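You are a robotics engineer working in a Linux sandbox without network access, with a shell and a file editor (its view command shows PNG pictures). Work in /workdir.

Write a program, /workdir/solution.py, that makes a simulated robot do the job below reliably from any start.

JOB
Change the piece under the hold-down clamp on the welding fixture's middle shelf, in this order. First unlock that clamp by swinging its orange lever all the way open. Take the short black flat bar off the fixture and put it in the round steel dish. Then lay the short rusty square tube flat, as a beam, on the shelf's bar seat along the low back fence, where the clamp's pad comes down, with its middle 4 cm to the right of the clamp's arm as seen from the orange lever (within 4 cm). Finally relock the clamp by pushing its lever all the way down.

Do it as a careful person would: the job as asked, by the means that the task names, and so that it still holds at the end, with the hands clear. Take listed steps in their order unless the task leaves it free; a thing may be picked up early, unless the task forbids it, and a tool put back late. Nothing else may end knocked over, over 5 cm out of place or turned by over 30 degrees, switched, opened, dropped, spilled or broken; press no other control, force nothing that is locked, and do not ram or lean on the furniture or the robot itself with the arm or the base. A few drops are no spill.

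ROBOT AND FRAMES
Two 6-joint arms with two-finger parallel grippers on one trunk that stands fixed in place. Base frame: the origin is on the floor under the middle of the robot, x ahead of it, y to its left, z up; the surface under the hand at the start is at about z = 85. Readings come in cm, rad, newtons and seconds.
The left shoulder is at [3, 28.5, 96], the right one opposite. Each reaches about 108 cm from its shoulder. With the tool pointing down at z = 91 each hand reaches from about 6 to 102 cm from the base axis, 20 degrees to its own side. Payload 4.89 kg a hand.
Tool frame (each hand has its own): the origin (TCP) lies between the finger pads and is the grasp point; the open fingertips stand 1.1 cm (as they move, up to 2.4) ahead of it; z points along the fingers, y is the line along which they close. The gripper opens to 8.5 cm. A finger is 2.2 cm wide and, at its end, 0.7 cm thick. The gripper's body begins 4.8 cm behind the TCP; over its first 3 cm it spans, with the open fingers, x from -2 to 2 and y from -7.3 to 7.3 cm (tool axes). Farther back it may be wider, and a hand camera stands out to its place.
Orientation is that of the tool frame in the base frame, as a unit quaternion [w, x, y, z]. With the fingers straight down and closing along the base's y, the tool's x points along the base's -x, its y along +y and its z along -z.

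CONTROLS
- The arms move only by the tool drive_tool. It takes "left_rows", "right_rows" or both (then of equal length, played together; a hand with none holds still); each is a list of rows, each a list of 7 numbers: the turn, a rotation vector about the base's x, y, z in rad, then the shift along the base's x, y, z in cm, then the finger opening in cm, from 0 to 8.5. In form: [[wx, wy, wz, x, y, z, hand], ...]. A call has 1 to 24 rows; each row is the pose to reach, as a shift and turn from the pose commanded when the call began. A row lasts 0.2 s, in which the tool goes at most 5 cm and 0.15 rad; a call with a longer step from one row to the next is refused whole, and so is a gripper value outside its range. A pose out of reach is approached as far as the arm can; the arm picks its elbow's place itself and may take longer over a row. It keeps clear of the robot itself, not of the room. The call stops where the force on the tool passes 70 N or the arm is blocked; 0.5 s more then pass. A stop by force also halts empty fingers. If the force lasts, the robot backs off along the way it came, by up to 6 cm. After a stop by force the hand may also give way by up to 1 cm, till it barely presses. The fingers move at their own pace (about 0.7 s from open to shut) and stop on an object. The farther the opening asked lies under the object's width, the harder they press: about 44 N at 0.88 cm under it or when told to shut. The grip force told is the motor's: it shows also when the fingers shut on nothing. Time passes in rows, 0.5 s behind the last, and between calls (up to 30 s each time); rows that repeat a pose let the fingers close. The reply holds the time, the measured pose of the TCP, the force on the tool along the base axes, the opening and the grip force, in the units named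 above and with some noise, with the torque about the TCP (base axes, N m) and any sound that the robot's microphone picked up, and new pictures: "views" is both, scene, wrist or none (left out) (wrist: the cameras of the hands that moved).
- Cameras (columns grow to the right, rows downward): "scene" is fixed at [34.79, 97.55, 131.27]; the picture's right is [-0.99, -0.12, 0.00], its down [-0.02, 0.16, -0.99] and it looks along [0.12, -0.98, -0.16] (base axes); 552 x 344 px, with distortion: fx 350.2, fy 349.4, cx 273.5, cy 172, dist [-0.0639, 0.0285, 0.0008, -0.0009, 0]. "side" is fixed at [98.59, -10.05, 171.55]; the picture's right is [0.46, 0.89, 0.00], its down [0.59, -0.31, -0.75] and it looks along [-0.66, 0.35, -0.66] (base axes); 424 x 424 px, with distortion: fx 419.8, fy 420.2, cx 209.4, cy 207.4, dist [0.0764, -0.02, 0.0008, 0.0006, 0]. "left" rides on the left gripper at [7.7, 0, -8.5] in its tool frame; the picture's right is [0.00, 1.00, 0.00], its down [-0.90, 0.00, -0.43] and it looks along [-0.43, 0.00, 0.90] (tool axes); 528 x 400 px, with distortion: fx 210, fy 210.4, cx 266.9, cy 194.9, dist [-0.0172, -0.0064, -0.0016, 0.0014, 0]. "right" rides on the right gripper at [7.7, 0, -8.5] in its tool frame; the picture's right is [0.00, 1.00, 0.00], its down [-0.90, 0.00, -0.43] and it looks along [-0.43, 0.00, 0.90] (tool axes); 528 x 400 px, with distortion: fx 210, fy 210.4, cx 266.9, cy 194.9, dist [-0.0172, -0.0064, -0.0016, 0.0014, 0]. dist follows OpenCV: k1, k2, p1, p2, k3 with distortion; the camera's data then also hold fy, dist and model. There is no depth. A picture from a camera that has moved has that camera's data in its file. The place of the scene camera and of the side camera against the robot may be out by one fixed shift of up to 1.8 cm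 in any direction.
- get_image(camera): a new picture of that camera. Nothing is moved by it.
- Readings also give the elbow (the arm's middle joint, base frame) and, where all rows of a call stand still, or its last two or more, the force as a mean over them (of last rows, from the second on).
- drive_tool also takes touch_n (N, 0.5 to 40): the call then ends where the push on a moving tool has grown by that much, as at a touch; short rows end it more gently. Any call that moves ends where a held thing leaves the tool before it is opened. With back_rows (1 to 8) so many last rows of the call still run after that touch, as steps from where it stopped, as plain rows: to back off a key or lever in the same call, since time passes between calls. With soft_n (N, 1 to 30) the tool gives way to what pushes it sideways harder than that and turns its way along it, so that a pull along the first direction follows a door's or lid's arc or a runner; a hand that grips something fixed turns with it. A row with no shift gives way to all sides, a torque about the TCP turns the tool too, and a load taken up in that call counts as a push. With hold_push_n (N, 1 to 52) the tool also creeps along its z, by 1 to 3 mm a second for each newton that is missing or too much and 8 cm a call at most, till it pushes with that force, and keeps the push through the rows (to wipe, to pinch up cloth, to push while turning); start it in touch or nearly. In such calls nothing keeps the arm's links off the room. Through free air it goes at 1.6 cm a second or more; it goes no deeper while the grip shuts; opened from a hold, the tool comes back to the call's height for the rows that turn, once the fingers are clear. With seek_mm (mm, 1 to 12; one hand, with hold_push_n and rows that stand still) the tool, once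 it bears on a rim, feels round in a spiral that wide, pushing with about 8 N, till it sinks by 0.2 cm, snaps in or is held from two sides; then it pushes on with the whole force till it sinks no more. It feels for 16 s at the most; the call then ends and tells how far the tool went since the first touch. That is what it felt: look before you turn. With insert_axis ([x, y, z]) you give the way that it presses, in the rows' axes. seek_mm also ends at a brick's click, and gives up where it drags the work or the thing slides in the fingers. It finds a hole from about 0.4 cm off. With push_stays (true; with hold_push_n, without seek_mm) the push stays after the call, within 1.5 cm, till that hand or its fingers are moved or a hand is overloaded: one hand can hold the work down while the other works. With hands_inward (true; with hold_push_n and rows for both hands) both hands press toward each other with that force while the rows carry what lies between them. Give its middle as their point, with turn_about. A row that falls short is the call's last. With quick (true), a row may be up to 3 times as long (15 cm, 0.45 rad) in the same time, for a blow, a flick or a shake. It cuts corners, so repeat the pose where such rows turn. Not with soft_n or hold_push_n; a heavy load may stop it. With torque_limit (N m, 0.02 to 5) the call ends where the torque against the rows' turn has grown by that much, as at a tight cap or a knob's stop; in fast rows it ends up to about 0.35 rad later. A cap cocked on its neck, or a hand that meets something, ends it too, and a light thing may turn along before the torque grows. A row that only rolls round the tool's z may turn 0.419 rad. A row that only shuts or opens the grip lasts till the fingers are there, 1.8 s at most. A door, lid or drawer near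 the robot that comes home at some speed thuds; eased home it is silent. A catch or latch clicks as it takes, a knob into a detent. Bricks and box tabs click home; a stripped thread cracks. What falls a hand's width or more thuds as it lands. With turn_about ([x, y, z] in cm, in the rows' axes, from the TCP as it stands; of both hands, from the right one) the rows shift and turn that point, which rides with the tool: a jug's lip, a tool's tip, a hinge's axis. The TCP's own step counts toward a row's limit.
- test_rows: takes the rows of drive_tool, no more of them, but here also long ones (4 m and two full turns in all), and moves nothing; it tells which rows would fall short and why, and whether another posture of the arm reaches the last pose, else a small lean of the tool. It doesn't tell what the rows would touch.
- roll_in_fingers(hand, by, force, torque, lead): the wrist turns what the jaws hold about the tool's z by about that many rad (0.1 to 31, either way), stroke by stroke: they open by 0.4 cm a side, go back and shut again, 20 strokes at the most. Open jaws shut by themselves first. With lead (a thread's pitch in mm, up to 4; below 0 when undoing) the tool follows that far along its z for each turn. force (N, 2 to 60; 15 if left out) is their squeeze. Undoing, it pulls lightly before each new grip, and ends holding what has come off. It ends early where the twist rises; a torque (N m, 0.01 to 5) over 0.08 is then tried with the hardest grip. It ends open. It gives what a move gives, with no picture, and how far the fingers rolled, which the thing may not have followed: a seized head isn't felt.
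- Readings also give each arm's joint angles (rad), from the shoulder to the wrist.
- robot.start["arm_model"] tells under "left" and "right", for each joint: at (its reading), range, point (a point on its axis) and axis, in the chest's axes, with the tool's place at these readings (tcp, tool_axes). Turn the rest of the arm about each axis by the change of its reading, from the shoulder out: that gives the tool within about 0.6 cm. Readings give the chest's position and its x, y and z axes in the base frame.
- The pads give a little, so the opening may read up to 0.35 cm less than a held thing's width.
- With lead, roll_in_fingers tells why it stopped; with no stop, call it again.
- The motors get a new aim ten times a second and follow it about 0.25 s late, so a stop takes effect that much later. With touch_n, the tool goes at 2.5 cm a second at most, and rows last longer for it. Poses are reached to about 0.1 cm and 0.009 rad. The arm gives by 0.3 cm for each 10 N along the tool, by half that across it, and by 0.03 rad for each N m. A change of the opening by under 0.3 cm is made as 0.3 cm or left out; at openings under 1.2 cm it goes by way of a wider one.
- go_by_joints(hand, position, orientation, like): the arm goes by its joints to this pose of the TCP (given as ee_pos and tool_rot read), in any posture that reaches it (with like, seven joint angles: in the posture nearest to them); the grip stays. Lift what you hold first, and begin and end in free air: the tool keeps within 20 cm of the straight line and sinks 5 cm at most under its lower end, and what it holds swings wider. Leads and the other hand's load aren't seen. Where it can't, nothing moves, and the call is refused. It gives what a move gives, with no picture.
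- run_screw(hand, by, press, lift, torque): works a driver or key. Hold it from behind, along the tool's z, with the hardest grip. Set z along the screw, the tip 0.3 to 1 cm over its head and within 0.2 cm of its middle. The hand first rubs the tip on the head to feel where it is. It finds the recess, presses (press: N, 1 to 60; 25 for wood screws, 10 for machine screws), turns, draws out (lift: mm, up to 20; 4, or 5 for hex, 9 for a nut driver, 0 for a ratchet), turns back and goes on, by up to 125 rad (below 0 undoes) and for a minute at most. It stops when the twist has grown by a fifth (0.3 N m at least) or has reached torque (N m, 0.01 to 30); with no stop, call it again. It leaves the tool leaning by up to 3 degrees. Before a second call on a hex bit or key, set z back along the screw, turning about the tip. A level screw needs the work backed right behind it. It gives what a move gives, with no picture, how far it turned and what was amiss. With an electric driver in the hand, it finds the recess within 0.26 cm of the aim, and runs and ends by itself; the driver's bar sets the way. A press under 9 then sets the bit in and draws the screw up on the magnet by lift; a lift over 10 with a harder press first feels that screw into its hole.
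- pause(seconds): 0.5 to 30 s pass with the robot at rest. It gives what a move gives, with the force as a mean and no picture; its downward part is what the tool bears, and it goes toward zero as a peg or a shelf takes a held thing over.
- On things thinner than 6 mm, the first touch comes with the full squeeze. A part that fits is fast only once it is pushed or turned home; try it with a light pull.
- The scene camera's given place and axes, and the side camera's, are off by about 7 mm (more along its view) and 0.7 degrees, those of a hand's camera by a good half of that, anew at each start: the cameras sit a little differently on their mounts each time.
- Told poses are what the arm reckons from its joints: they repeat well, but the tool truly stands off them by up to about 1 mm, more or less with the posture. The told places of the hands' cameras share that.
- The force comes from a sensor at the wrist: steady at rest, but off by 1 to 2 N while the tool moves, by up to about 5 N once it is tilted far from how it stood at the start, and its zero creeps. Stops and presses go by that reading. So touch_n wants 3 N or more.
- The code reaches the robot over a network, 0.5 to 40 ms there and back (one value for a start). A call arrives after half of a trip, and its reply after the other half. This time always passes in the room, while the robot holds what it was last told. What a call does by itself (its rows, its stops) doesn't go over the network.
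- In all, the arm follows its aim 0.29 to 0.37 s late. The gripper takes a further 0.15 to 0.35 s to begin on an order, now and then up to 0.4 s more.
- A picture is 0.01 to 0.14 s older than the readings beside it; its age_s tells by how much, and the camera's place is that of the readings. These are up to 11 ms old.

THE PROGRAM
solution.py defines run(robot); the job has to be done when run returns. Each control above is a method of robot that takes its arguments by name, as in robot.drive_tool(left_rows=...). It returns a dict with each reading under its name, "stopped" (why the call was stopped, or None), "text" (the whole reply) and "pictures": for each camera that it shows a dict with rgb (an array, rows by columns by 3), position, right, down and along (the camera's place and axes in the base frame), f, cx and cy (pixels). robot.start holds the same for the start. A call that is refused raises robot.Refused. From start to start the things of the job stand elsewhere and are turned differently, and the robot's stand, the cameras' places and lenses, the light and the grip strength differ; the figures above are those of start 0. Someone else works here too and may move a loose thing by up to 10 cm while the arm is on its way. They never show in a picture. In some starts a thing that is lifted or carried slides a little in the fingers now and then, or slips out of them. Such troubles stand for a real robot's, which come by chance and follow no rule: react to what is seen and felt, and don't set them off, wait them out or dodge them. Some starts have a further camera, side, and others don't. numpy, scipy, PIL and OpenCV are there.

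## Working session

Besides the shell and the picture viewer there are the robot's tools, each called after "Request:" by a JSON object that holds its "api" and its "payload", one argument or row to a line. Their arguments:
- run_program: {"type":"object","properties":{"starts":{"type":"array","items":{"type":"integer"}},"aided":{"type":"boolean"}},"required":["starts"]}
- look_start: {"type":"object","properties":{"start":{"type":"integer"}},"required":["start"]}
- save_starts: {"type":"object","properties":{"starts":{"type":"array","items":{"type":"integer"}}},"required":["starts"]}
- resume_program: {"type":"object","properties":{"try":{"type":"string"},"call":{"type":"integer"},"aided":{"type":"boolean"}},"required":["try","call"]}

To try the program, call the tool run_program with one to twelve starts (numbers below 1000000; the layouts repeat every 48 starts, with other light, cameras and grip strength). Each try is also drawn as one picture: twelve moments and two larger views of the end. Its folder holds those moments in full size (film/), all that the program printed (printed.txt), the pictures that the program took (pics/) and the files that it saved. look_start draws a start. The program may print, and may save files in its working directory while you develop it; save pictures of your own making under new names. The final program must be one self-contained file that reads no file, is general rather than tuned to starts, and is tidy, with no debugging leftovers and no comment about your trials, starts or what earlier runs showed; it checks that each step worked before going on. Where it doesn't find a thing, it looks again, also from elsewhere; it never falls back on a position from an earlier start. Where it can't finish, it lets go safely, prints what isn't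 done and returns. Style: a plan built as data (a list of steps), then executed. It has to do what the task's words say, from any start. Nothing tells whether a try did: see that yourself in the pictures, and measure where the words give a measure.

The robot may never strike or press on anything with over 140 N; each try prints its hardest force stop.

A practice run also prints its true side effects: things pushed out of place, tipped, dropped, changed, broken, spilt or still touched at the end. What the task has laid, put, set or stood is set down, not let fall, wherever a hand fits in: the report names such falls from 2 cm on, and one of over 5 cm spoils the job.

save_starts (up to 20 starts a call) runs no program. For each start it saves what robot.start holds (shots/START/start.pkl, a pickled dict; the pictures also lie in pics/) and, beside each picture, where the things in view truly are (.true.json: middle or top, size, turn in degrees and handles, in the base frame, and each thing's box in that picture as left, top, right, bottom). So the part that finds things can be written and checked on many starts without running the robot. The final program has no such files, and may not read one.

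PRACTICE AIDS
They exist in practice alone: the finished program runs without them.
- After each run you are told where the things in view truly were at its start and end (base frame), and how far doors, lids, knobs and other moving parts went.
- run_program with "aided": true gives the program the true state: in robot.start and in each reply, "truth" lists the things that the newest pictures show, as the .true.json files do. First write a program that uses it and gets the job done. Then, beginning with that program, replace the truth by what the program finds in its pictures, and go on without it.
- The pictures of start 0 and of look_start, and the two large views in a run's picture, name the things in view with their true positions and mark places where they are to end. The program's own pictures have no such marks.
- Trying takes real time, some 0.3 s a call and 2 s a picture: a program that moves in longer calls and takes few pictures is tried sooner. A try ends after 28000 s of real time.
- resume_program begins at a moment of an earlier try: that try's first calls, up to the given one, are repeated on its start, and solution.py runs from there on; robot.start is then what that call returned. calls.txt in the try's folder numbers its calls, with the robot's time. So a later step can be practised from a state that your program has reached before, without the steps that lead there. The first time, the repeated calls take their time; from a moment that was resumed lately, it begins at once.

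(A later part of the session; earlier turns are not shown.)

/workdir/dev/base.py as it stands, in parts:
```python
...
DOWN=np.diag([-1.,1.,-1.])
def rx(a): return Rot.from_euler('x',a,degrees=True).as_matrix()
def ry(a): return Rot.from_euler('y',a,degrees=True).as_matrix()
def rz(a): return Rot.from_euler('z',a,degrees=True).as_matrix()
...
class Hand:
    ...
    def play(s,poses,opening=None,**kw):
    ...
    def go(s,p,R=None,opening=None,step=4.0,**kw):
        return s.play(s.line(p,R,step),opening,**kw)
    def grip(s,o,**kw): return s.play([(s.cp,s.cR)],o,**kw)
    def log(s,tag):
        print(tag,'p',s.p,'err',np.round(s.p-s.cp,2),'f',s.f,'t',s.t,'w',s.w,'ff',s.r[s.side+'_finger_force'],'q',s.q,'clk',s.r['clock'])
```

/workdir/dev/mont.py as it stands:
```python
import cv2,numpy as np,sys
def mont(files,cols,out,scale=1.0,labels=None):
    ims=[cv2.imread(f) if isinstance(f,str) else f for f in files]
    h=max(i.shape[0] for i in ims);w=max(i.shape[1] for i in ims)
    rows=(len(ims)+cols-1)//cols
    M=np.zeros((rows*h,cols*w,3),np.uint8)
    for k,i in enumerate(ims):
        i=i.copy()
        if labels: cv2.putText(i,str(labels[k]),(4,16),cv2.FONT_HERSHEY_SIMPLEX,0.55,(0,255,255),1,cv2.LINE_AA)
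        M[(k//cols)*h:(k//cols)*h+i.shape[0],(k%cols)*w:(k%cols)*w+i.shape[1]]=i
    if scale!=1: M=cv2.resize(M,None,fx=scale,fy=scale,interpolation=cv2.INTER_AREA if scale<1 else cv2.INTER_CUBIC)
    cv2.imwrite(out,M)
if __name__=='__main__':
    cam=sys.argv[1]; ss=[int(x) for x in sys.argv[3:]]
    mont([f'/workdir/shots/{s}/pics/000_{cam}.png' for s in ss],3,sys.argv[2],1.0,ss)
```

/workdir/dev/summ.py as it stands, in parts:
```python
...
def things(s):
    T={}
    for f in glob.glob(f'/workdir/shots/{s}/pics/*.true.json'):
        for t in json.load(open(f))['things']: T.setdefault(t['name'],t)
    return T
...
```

Request:
{"api": "run_program", "payload": {
  "starts": [0],
  "aided": true
}}

```text
start 0: the program ran to its end; ended at 28 s after 27 calls; force stops 0; side effects: none; picture: runs/004_start0/film.png
truly, at the start (base frame, cm): middle clamp lever middle [47.8, 18.8, 116.8], turned to -0.0 degrees (shut 0.0, open 58.0); flat bar middle [64.0, 15.0, 112.9], turned -90.0 degrees; steel parts dish middle [38.0, -7.2, 87.1], turned -80.0 degrees; rusty tube end middle [36.3, 14.8, 86.3], turned -91.0 degrees; crossbar seat top [65.4, 20.1, 112.3], turned -90.0 degrees; right clamp bar middle [61.3, -11.0, 138.7], turned to 0.0 degrees (shut -1.0, open 82.0); right push clamp lever middle [64.7, -18.6, 133.5], turned to 0.0 degrees (shut 0.0, open 98.0); middle clamp bar middle [61.4, 18.8, 118.2], turned to -0.0 degrees (shut -1.0, open 82.0); left clamp bar middle [61.3, 51.2, 138.1], turned to 0.0 degrees (shut -1.0, open 82.0); foot plate middle [65.9, -7.6, 104.8], turned -90.0 degrees; left push clamp lever middle [62.1, 53.6, 133.6], turned to 98.0 degrees (shut 0.0, open 98.0)
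truly, at the end (base frame, cm): middle clamp lever middle [47.8, 18.8, 116.8], turned to -0.0 degrees (shut 0.0, open 58.0); flat bar middle [64.0, 15.0, 112.9], turned -90.0 degrees; steel parts dish middle [38.0, -7.2, 87.1], turned -80.0 degrees; rusty tube end middle [36.3, 14.8, 86.3], turned -91.0 degrees; crossbar seat top [65.4, 20.1, 112.3], turned -90.0 degrees; knurled table bolt middle [57.5, 2.5, 86.2], turned -90.0 degrees; foot plate middle [65.9, -7.6, 104.8], turned -90.0 degrees; knurled table bolt middle [67.5, 7.5, 86.2], turned -90.0 degrees; right push clamp lever middle [64.7, -18.6, 133.5], turned to 0.0 degrees (shut 0.0, open 98.0); right clamp bar middle [61.3, -11.0, 138.7], turned to 0.0 degrees (shut -1.0, open 82.0); middle clamp bar middle [61.4, 18.8, 118.2], turned to -0.0 degrees (shut -1.0, open 82.0); welding fixture middle [63.7, 19.8, 115.6], turned -90.0 degrees; foot plate middle [32.4, -45.0, 91.3], turned -90.0 degrees; foot plate middle [33.3, -45.2, 90.7], turned -90.0 degrees; foot plate middle [33.0, -45.2, 90.1], turned -90.0 degrees; foot plate middle [32.5, -45.1, 89.5], turned -88.0 degrees
truly, parts that move: middle clamp lever turns from 0 (shut) to 58 (open) degrees: -0 at the start, -0 to -0 on the way, -0 at the end; right clamp bar turns from -1 (shut) to 82 (open) degrees: 0 at the start, 0 to 0 on the way, 0 at the end; right push clamp lever turns from 0 (shut) to 98 (open) degrees: 0 at the start, 0 to 0 on the way, 0 at the end; middle clamp bar turns from -1 (shut) to 82 (open) degrees: -0 at the start, -0 to -0 on the way, -0 at the end; left clamp bar turns from -1 (shut) to 82 (open) degrees: 0 at the start, 0 to 0 on the way, 0 at the end; left push clamp lever turns from 0 (shut) to 98 (open) degrees: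 98 at the start, 98 to 98 on the way, 98 at the end; left push clamp plunger slides from -1 (shut) to 14 (open) mm: 12.1 at the start, 12.1 to 12.1 on the way, 12.1 at the end; right clamp lever turns from 0 (shut) to 58 (open) degrees: -0 at the start, -0 to -0 on the way, -0 at the end
/workdir/runs/004_start0 True
[ 54.9  18.8 119.1]
park p [ 29.94 -29.98 135.96] err [-0.06  0.02 -0.04] f [-0.1  0.1  0. ] t [0.   0.01 0.  ] w 8.52 ff 0.1 q [-0.066 -0.412  0.     1.285  0.874  1.564 -0.065] clk 1.8
a p [ 54.91  18.77 132.11] err [ 0.01 -0.03  0.01] f [-0.1 -0.2  0.3] t [ 0.01 -0.01  0.02] w 8.52 ff 0.0 q [0.194 0.19  0.    0.888 1.075 1.571 0.194] clk 3.8
taken
dict_keys(['stopped', 'text', 'taken', 'truth', 'pictures'])
b p [ 54.81  13.83 127.17] err [-0.09  0.03  0.07] f [-0.7 -0.2  1.1] t [-0.01 -0.12  0.  ] w 8.52 ff 0.0 q [0.248 0.45  0.    0.616 0.73  1.492 0.234] clk 5.0
  STOP None short [ 4.12 -0.03  1.06]
c p [ 58.78  13.83 128.04] err [0. 0. 0.] f [-1.1  0.2  0.3] t [-0.07 -0.16  0.  ] w 8.52 ff 0.0 q [0.227 0.763 0.    0.031 0.417 1.482 0.208] clk 6.3
d p [ 59.81  11.8  129.07] err [-0.09  0.   -0.03] f [-0.1  0.   0.2] t [ 0.01 -0.01 -0.02] w 8.52 ff 0.0 q [0.293 0.367 0.    0.74  1.105 1.571 1.868] clk 9.5
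e p [ 63.89  11.79 123.08] err [-0.01 -0.01 -0.02] f [-0.6  0.2  0.2] t [-0.05 -0.08 -0.02] w 8.52 ff 0.1 q [0.274 0.405 0.    0.848 1.25  1.571 1.847] clk 10.5
f p [ 54.85   5.85 121.09] err [-0.05  0.05 -0.01] f [-1.   1.1  1.1] t [-0.29 -0.13 -0.07] w 8.52 ff 0.1 q [0.604 0.55  0.    0.702 0.869 2.063 2.278] clk 14.2
g p [ 34.81  18.84 129.07] err [-0.09  0.04 -0.03] f [ 1.8  0.1 -0.6] t [ 0.02  0.2  -0.03] w 8.52 ff 0.0 q [ 0.457 -0.511  0.     1.759  1.724  1.792  0.407] clk 19.8
h p [ 36.87  18.83 117.09] err [-0.03  0.03 -0.01] f [ 2.3  1.1 -2.1] t [-0.05  0.08 -0.14] w 8.52 ff 0.0 q [ 0.518 -0.574  0.     2.248  2.388  1.932  0.387] clk 21.2
i p [ 36.25  14.77 106.32] err [-0.05 -0.03  0.02] f [-0.1  0.3  0.6] t [-0.07 -0.02  0.  ] w 8.52 ff 0.1 q [ 0.398 -0.241  0.     1.984  1.742  1.573  0.401] clk 24.9
j p [36.22 14.78 96.27] err [-0.08 -0.02 -0.03] f [0.2 0.1 0.6] t [-0.02  0.03  0.  ] w 8.52 ff 0.0 q [ 0.398 -0.157  0.     2.19   2.033  1.573  0.403] clk 26.1
k p [ 37.88  -7.2  102.04] err [-0.12 -0.   -0.06] f [-0.2  0.6  0.6] t [-0.11 -0.03  0.  ] w 8.52 ff 0.1 q [0.766 0.229 0.    1.632 1.857 1.574 0.771] clk 27.9
```

```bash
cd /workdir; ls -R runs/004_start0 | head -70; cat runs/004_start0/calls.txt | head -8; python3 - <<'E'
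import sys,glob; sys.path.insert(0,'dev')
from mont import mont
f=sorted(glob.glob('runs/004_start0/pics/*left.png'))
print(f)
mont(f[1:5],2,'dev/m1.png',1.6,[x[-12:] for x in f[1:5]])
mont(f[5:9],2,'dev/m2.png',1.6,[x[-12:] for x in f[5:9]])
mont(f[9:],2,'dev/m3.png',1.6,[x[-12:] for x in f[9:]])
E
```

```text
runs/004_start0:
calls.txt
film
film.png
pics
printed.txt
solution.py

runs/004_start0/film:
00_0s.png
01_5s.png
02_5s.png
03_10s.png
04_16s.png
05_16s.png
06_21s.png
07_21s.png
08_28s.png
09_28s.png
10_28s.png
11_28s.png

runs/004_start0/pics:
000_left.json
000_left.png
000_right.json
000_right.png
000_scene.json
000_scene.png
000_side.json
000_side.png
003_left.json
003_left.png
006_left.json
006_left.png
008_left.json
008_left.png
010_left.json
010_left.png
013_left.json
013_left.png
016_left.json
016_left.png
020_left.json
020_left.png
023_left.json
023_left.png
026_left.json
026_left.png
028_left.json
028_left.png
031_left.json
031_left.png
032_scene.json
032_scene.png
1 1.8 s drive_tool
2 3.8 s drive_tool
3 3.8 s get_image
4 5.0 s drive_tool
5 5.0 s get_image
6 6.3 s drive_tool
7 6.3 s get_image
8 9.5 s drive_tool
['runs/004_start0/pics/000_left.png', 'runs/004_start0/pics/003_left.png', 'runs/004_start0/pics/006_left.png', 'runs/004_start0/pics/008_left.png', 'runs/004_start0/pics/010_left.png', 'runs/004_start0/pics/013_left.png', 'runs/004_start0/pics/016_left.png', 'runs/004_start0/pics/020_left.png', 'runs/004_start0/pics/023_left.png', 'runs/004_start0/pics/026_left.png', 'runs/004_start0/pics/028_left.png', 'runs/004_start0/pics/031_left.png']
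```

View /workdir/dev/m1.png

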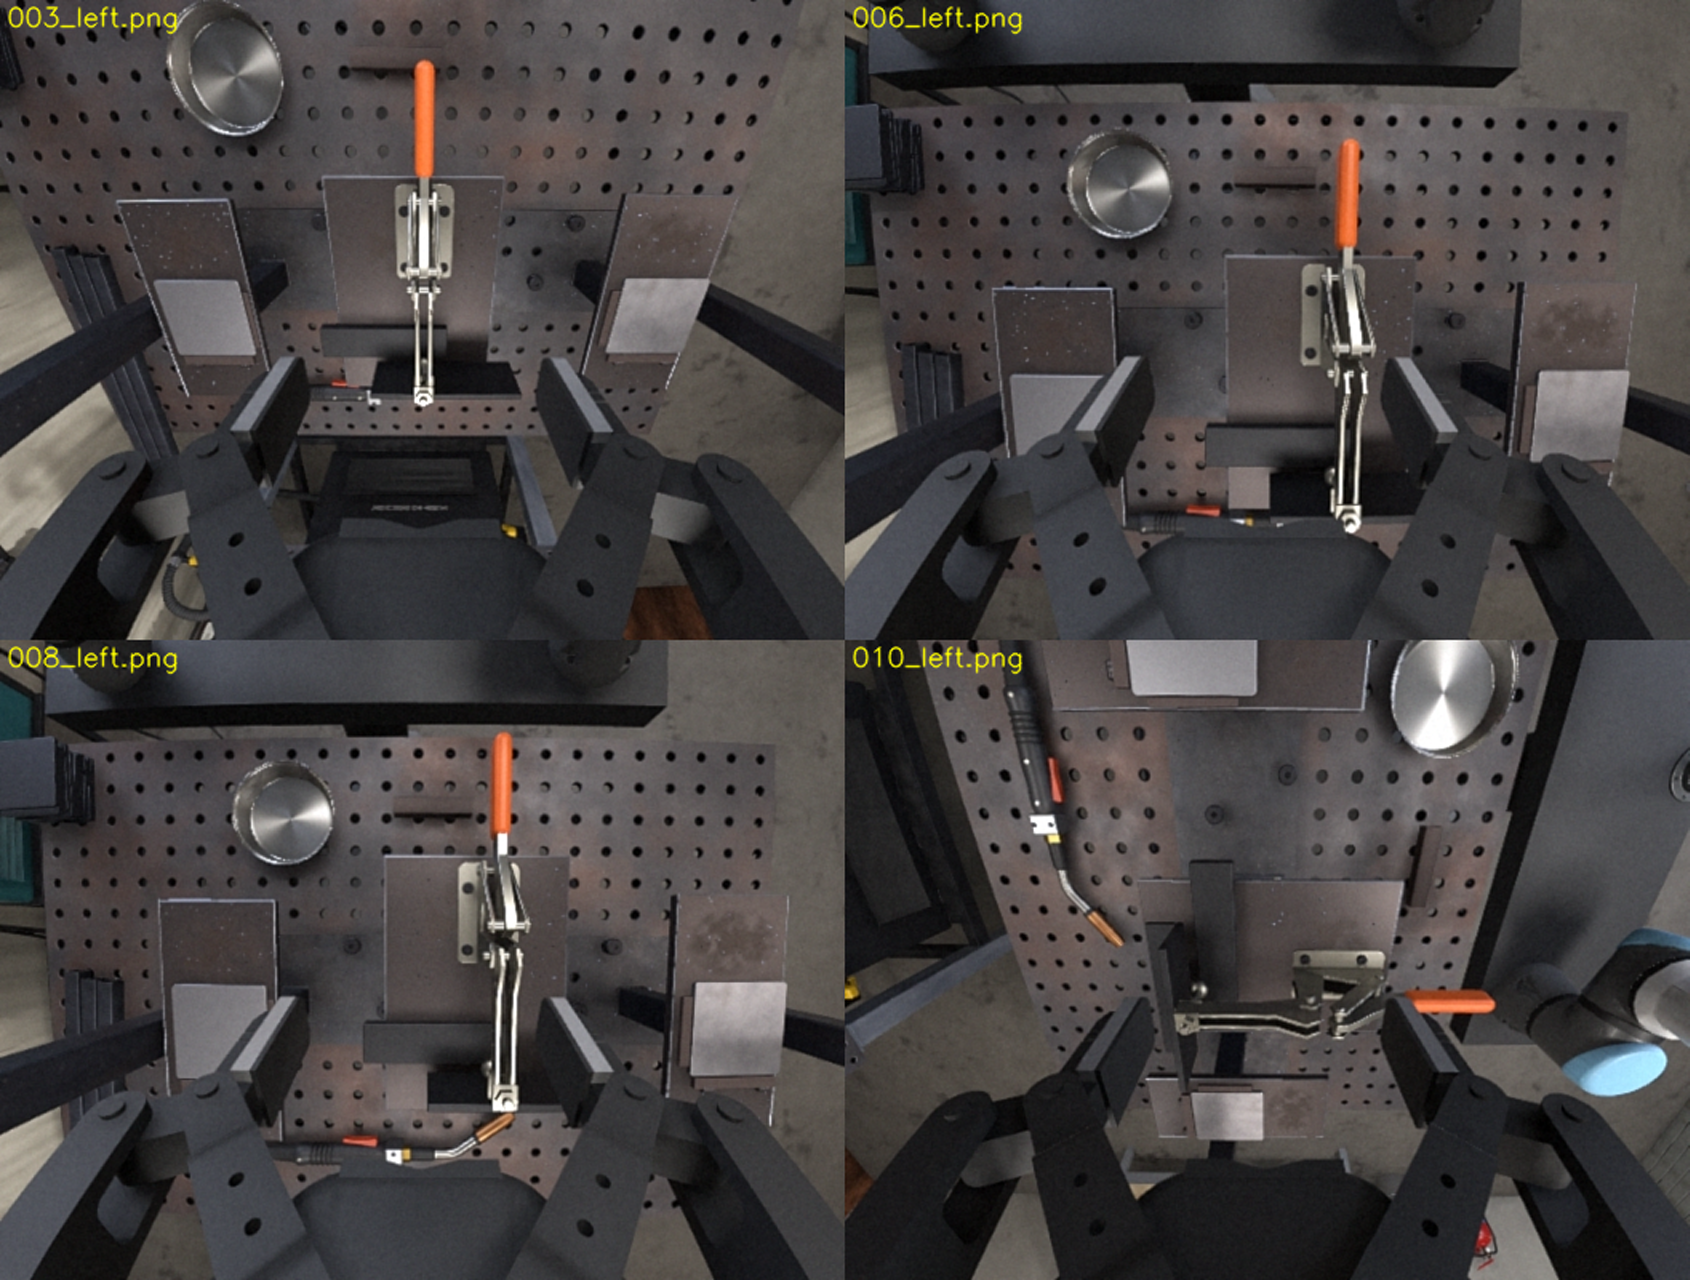

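View /workdir/dev/m2.png

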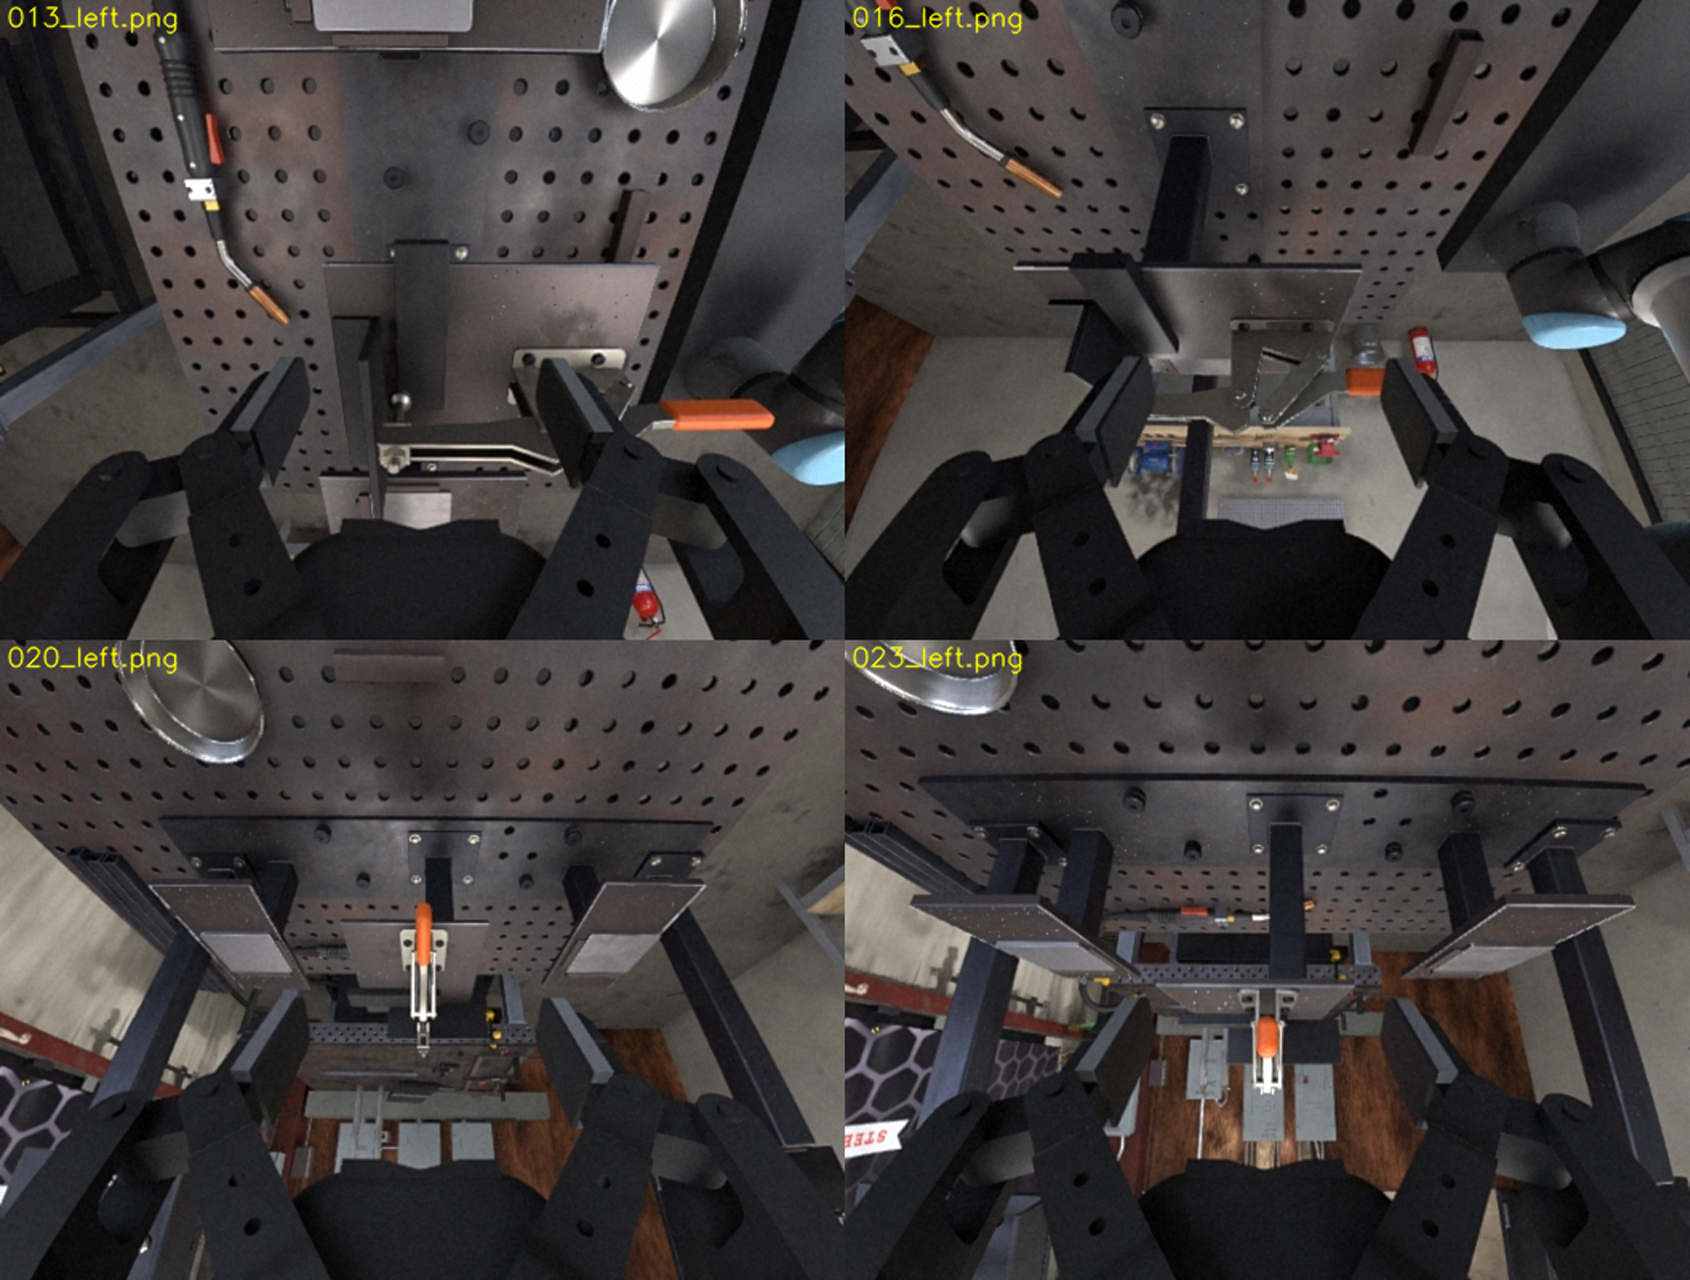

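View /workdir/dev/m3.png

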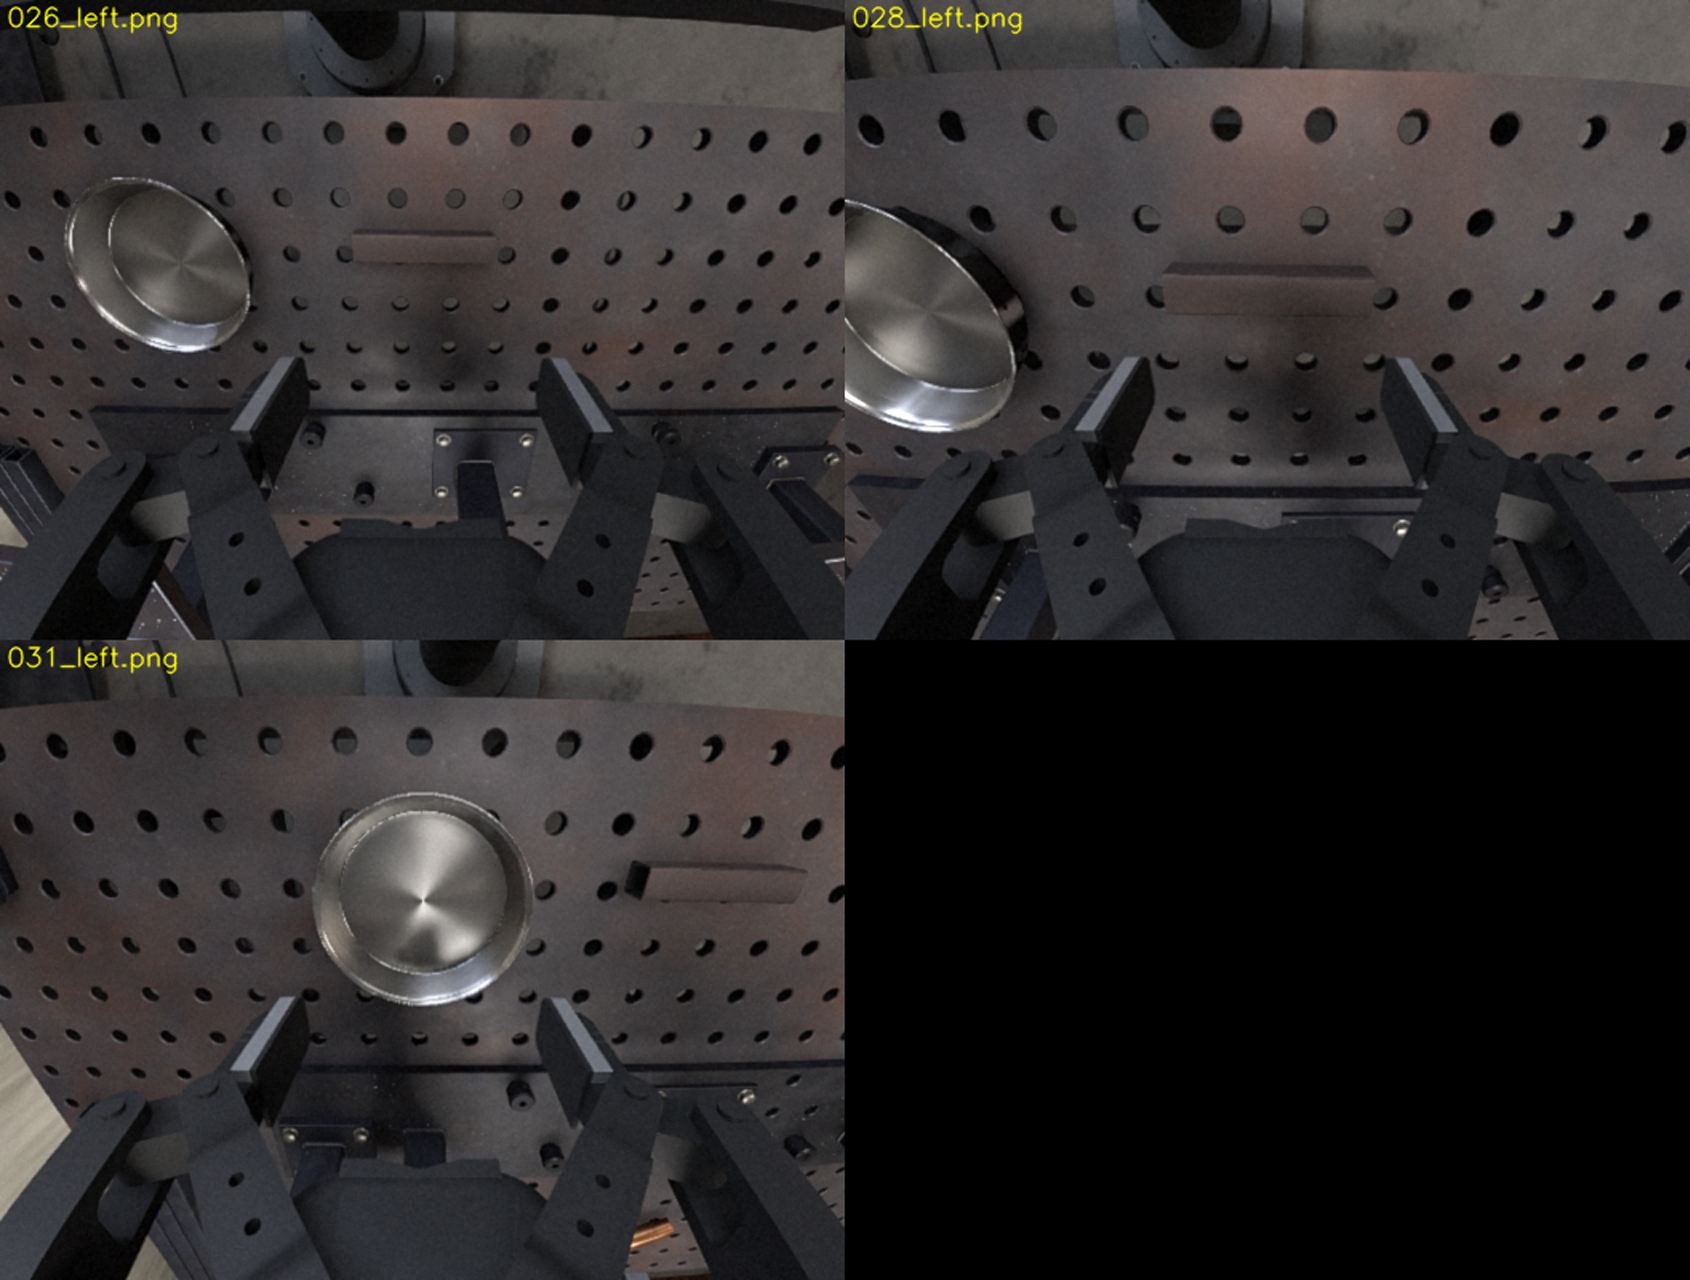

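```bash
cd /workdir; cat > dev/cam.py <<'E'
import numpy as np, cv2, json
class Cam:
    def __init__(s,d,rgb=None):
        s.pos=np.array(d['position'],float); s.A=np.array([d['right'],d['down'],d['along']],float)
        s.f=d['f']; s.fy=d.get('fy',d['f']); s.cx=d['cx']; s.cy=d['cy']; s.dist=np.array(d.get('dist',[0]*5),float)
        s.rgb=rgb if rgb is not None else d['rgb']
    def proj(s,P):
        q=(np.asarray(P,float)-s.pos)@s.A.T; z=np.maximum(q[...,2],1e-3); x=q[...,0]/z; y=q[...,1]/z
        k1,k2,p1,p2,k3=s.dist; r2=np.minimum(x*x+y*y,4); g=1+r2*(k1+r2*(k2+r2*k3))
        return np.stack([s.f*(x*g+2*p1*x*y+p2*(r2+2*x*x))+s.cx,s.fy*(y*g+p1*(r2+2*y*y)+2*p2*x*y)+s.cy],-1)
    def ray(s,uv):
        uv=np.asarray(uv,float); K=np.array([[s.f,0,s.cx],[0,s.fy,s.cy],[0,0,1]])
        n=cv2.undistortPoints(uv.reshape(-1,1,2),K,s.dist).reshape(uv.shape)
        d=np.concatenate([n,np.ones(n.shape[:-1]+(1,))],-1)@s.A
        return d/np.linalg.norm(d,axis=-1,keepdims=True)
    def plane(s,uv,val,ax=2):
        d=s.ray(uv); return s.pos+d*((val-s.pos[ax])/d[...,ax])[...,None]
def load(png):
    return Cam(json.load(open(png[:-4]+'.json')),cv2.imread(png)[...,::-1].copy())
def ortho(c,o,u,v,ur,vr,ppc=30,grid=True,gain=1.0):
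    us=np.arange(ur[0],ur[1],1/ppc); vs=np.arange(vr[0],vr[1],1/ppc)
    P=np.array(o,float)+us[None,:,None]*np.array(u,float)+vs[:,None,None]*np.array(v,float)
    uv=c.proj(P).astype(np.float32); im=cv2.remap(c.rgb,uv[...,0],uv[...,1],cv2.INTER_CUBIC)[...,::-1]
    im=(255*(im/255.)**(1/gain)).astype(np.uint8).copy()
    if grid:
        for a in range(int(np.ceil(ur[0])),int(ur[1])+1):
            for b in range(int(np.ceil(vr[0])),int(vr[1])+1):
                cv2.circle(im,(int(round((a-ur[0])*ppc)),int(round((b-vr[0])*ppc))),1 if (a%5 or b%5) else 3,(0,255,0),-1)
        for a in range(int(np.ceil(ur[0])),int(ur[1])+1,2): cv2.putText(im,str(a),(int((a-ur[0])*ppc)-6,30),0,0.4,(0,255,255))
        for b in range(int(np.ceil(vr[0])),int(vr[1])+1,2): cv2.putText(im,str(b),(0,int((b-vr[0])*ppc)+4),0,0.4,(0,255,255))
    return im
E
python3 - <<'E'
import sys; sys.path.insert(0,'dev')
from cam import *; from mont import mont
P=np.array([54.9,18.8,119.1]); d='runs/004_start0/pics/'
ims=[ortho(load(d+'003_left.png'),[P[0],P[1],112.3],[0,1,0],[1,0,0],(-12,10),(-7,17),gain=1.6),
ortho(load(d+'013_left.png'),[P[0],P[1],112.3],[0,1,0],[1,0,0],(-12,10),(-7,17),gain=1.6),
ortho(load(d+'016_left.png'),P,[1,0,0],[0,0,-1],(-14,15),(-5,9),gain=1.6,ppc=22),
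ortho(load(d+'003_left.png'),[P[0],P[1],116.9],[0,1,0],[1,0,0],(-12,10),(-14,10),gain=1.6),
ortho(load(d+'013_left.png'),P,[1,0,0],[0,0,-1],(-14,15),(-5,9),gain=1.6,ppc=22),
ortho(load(d+'031_left.png'),[38,-7.2,85.3],[0,1,0],[1,0,0],(-11,11),(-11,11),gain=1.3),]
mont(ims,3,'dev/m1.png')
E
```

```text
(no output)
```

View /workdir/dev/m1.png

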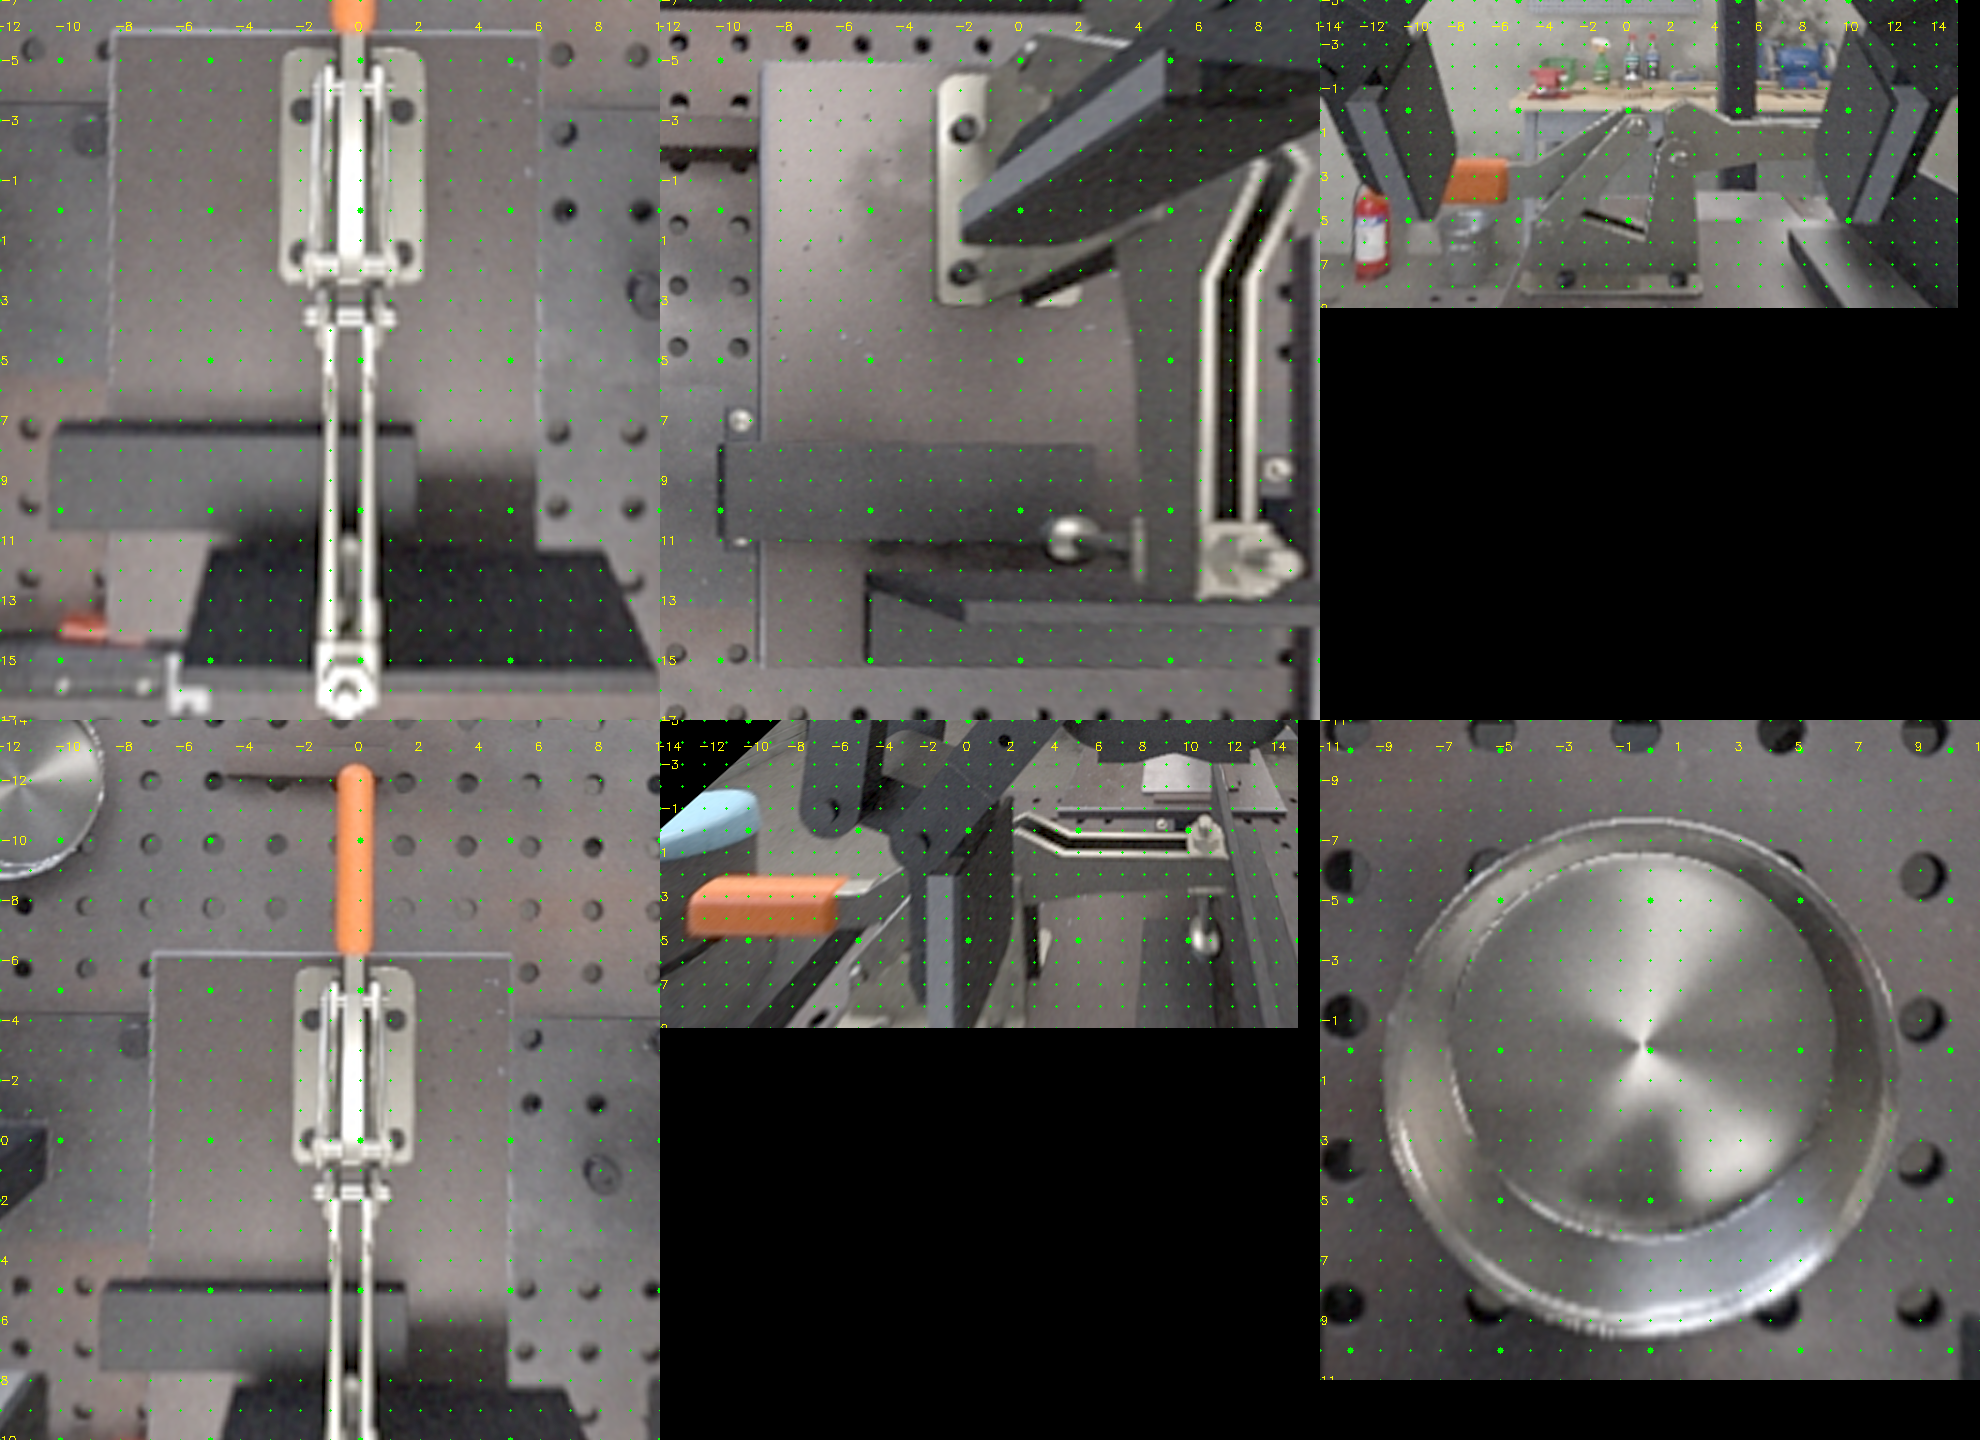

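```bash
cd /workdir; cat > dev/kin.py <<'E'
import numpy as np, pickle, sys
sys.path.insert(0,'/workdir/dev')
from base import *
def stretch(p,t,side):
    b=np.array([6,42 if side=='left' else -42,96.]); W=np.array(p)-24.2*np.array(t)-b
    d=np.hypot(W[0],W[1]); lat=13.3 if side=='left' else -13.3
    a=np.arctan2(W[1],W[0])+np.arcsin(np.clip(lat/d,-1,1)); r=np.sqrt(max(d*d-lat*lat,0))
    tr=t[0]*np.cos(a)+t[1]*np.sin(a); n=np.hypot(tr,t[2]); l=np.array([-t[2],tr])/n*10
    return np.hypot(r-l[0],W[2]-l[1])
if __name__=='__main__':
    from summ import things
    seen={}
    for s in range(48): seen.setdefault(tuple(things(s)['middle clamp lever']['pivot']),[]).append(s)
    def need(p,side='left',lim=81.2):
        for th in range(0,90):
            if stretch(p,[np.sin(np.radians(th)),0,-np.cos(np.radians(th))],side)<lim: return th
    for P,ss in sorted(seen.items()):
        P=np.array(P)
        print(P,ss,'bar',need(P+[9.1,-5.5,-4.5]),'bar+5',need(P+[9.1,-5.5,0.5]),'barend',need(P+[9.1,-9.7,-5]),'pulled',need(P+[5.2,-9.7,-5]),'tube',need(P+[10.5,-7,-4.2]),'tube+3',need(P+[10.5,-7,-1.2]),'open',need(P+[-7.6,0,7.1]),need(P+[-7.6,0,12]))
E
python3 dev/kin.py
cat dev/base.py > solution.py; cat >> solution.py <<'E'
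def run(robot):
    T={t['name']:t for t in robot.start['truth']}
    P=np.array(T['middle clamp lever']['pivot']); print(P)
    L=Hand(robot,'left'); Rr=Hand(robot,'right')
    Rr.go([30,-30,136]); Rr.log('park')
    r=robot.test_rows(left_rows=[[0,0,0,20,0,0,8],[0,0,0,60,0,0,8],[0,0,0,70,0,-20,8]]); print({k:v for k,v in r.items() if k!='truth'})
    g=np.array([-10,0,-2.7]); R0=ry(-60)@DOWN
    L.go(P+g-6*R0[:,2],R0,opening=4); L.log('pre')
    L.go(P+g-0.8*R0[:,2]); L.log('at'); g=g-0.8*R0[:,2]
    r=L.grip(0,views='wrist'); L.log('grip'); print(r['text'])
    def lever():
        r=robot.get_image(camera='scene')
        return [(t['name'],t['now']) for t in r['truth'] if 'middle clamp' in t['name']]
    for a in list(range(4,63,4)):
        L.play([(P+ry(a)@g,ry(a)@R0)]*2); L.log(f'a={a}')
        if a%20==0: print(lever())
    print(L.r['text'])
    L.grip(4); L.go(L.cp-5*L.cR[:,2]); print(lever())
    L.go(P+[3,-9,12],rz(90)@DOWN); robot.get_image(camera='left'); robot.get_image(camera='side')
    L.go(P+[3,-12,3],rx(30)@rz(90)@DOWN); robot.get_image(camera='left')
E
```

```text
[ 49.9   8.8 119.1] [37] bar 0 bar+5 0 barend 0 pulled 0 tube 0 tube+3 0 open 0 0
[ 49.9  18.8 119.1] [10, 21, 24, 27, 30, 32, 34, 39, 45, 47] bar 0 bar+5 0 barend 0 pulled 0 tube 0 tube+3 0 open 0 0
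[ 49.9  23.8 119.1] [8, 17] bar 0 bar+5 0 barend 0 pulled 0 tube 0 tube+3 0 open 0 0
[ 54.9  13.8 119.1] [1, 14, 20, 36, 44] bar 0 bar+5 0 barend 0 pulled 0 tube 0 tube+3 0 open 0 0
[ 54.9  18.8 119.1] [0, 33, 38] bar 0 bar+5 0 barend 0 pulled 0 tube 0 tube+3 0 open 0 0
[ 54.9  23.8 119.1] [4, 7, 16, 25, 26, 31, 41, 42] bar 0 bar+5 0 barend 0 pulled 0 tube 0 tube+3 0 open 0 0
[ 59.9  18.8 119.1] [9, 35] bar 0 bar+5 0 barend 0 pulled 0 tube 0 tube+3 0 open 0 0
[ 59.9  28.8 119.1] [19] bar 0 bar+5 0 barend 0 pulled 0 tube 0 tube+3 0 open 0 0
[ 64.9  13.8 119.1] [29] bar 0 bar+5 0 barend 0 pulled 0 tube 0 tube+3 0 open 0 0
[ 64.9  23.8 119.1] [2, 23] bar 0 bar+5 0 barend 0 pulled 0 tube 0 tube+3 0 open 0 0
[ 69.9   8.8 119.1] [13] bar 6 bar+5 12 barend 10 pulled 3 tube 10 tube+3 14 open 0 0
[ 69.9  18.8 119.1] [11, 12, 15, 22, 43] bar 0 bar+5 4 barend 0 pulled 0 tube 1 tube+3 5 open 0 0
[ 74.9  13.8 119.1] [5] bar 10 bar+5 17 barend 14 pulled 6 tube 15 tube+3 18 open 0 2
[ 79.9  18.8 119.1] [6, 28, 46] bar 16 bar+5 22 barend 19 pulled 11 tube 20 tube+3 23 open 0 6
[ 79.9  28.8 119.1] [18] bar 10 bar+5 16 barend 12 pulled 4 tube 14 tube+3 17 open 0 2
[ 84.9  13.8 119.1] [3, 40] bar 30 bar+5 36 barend 34 pulled 26 tube 35 tube+3 39 open 10 17
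```

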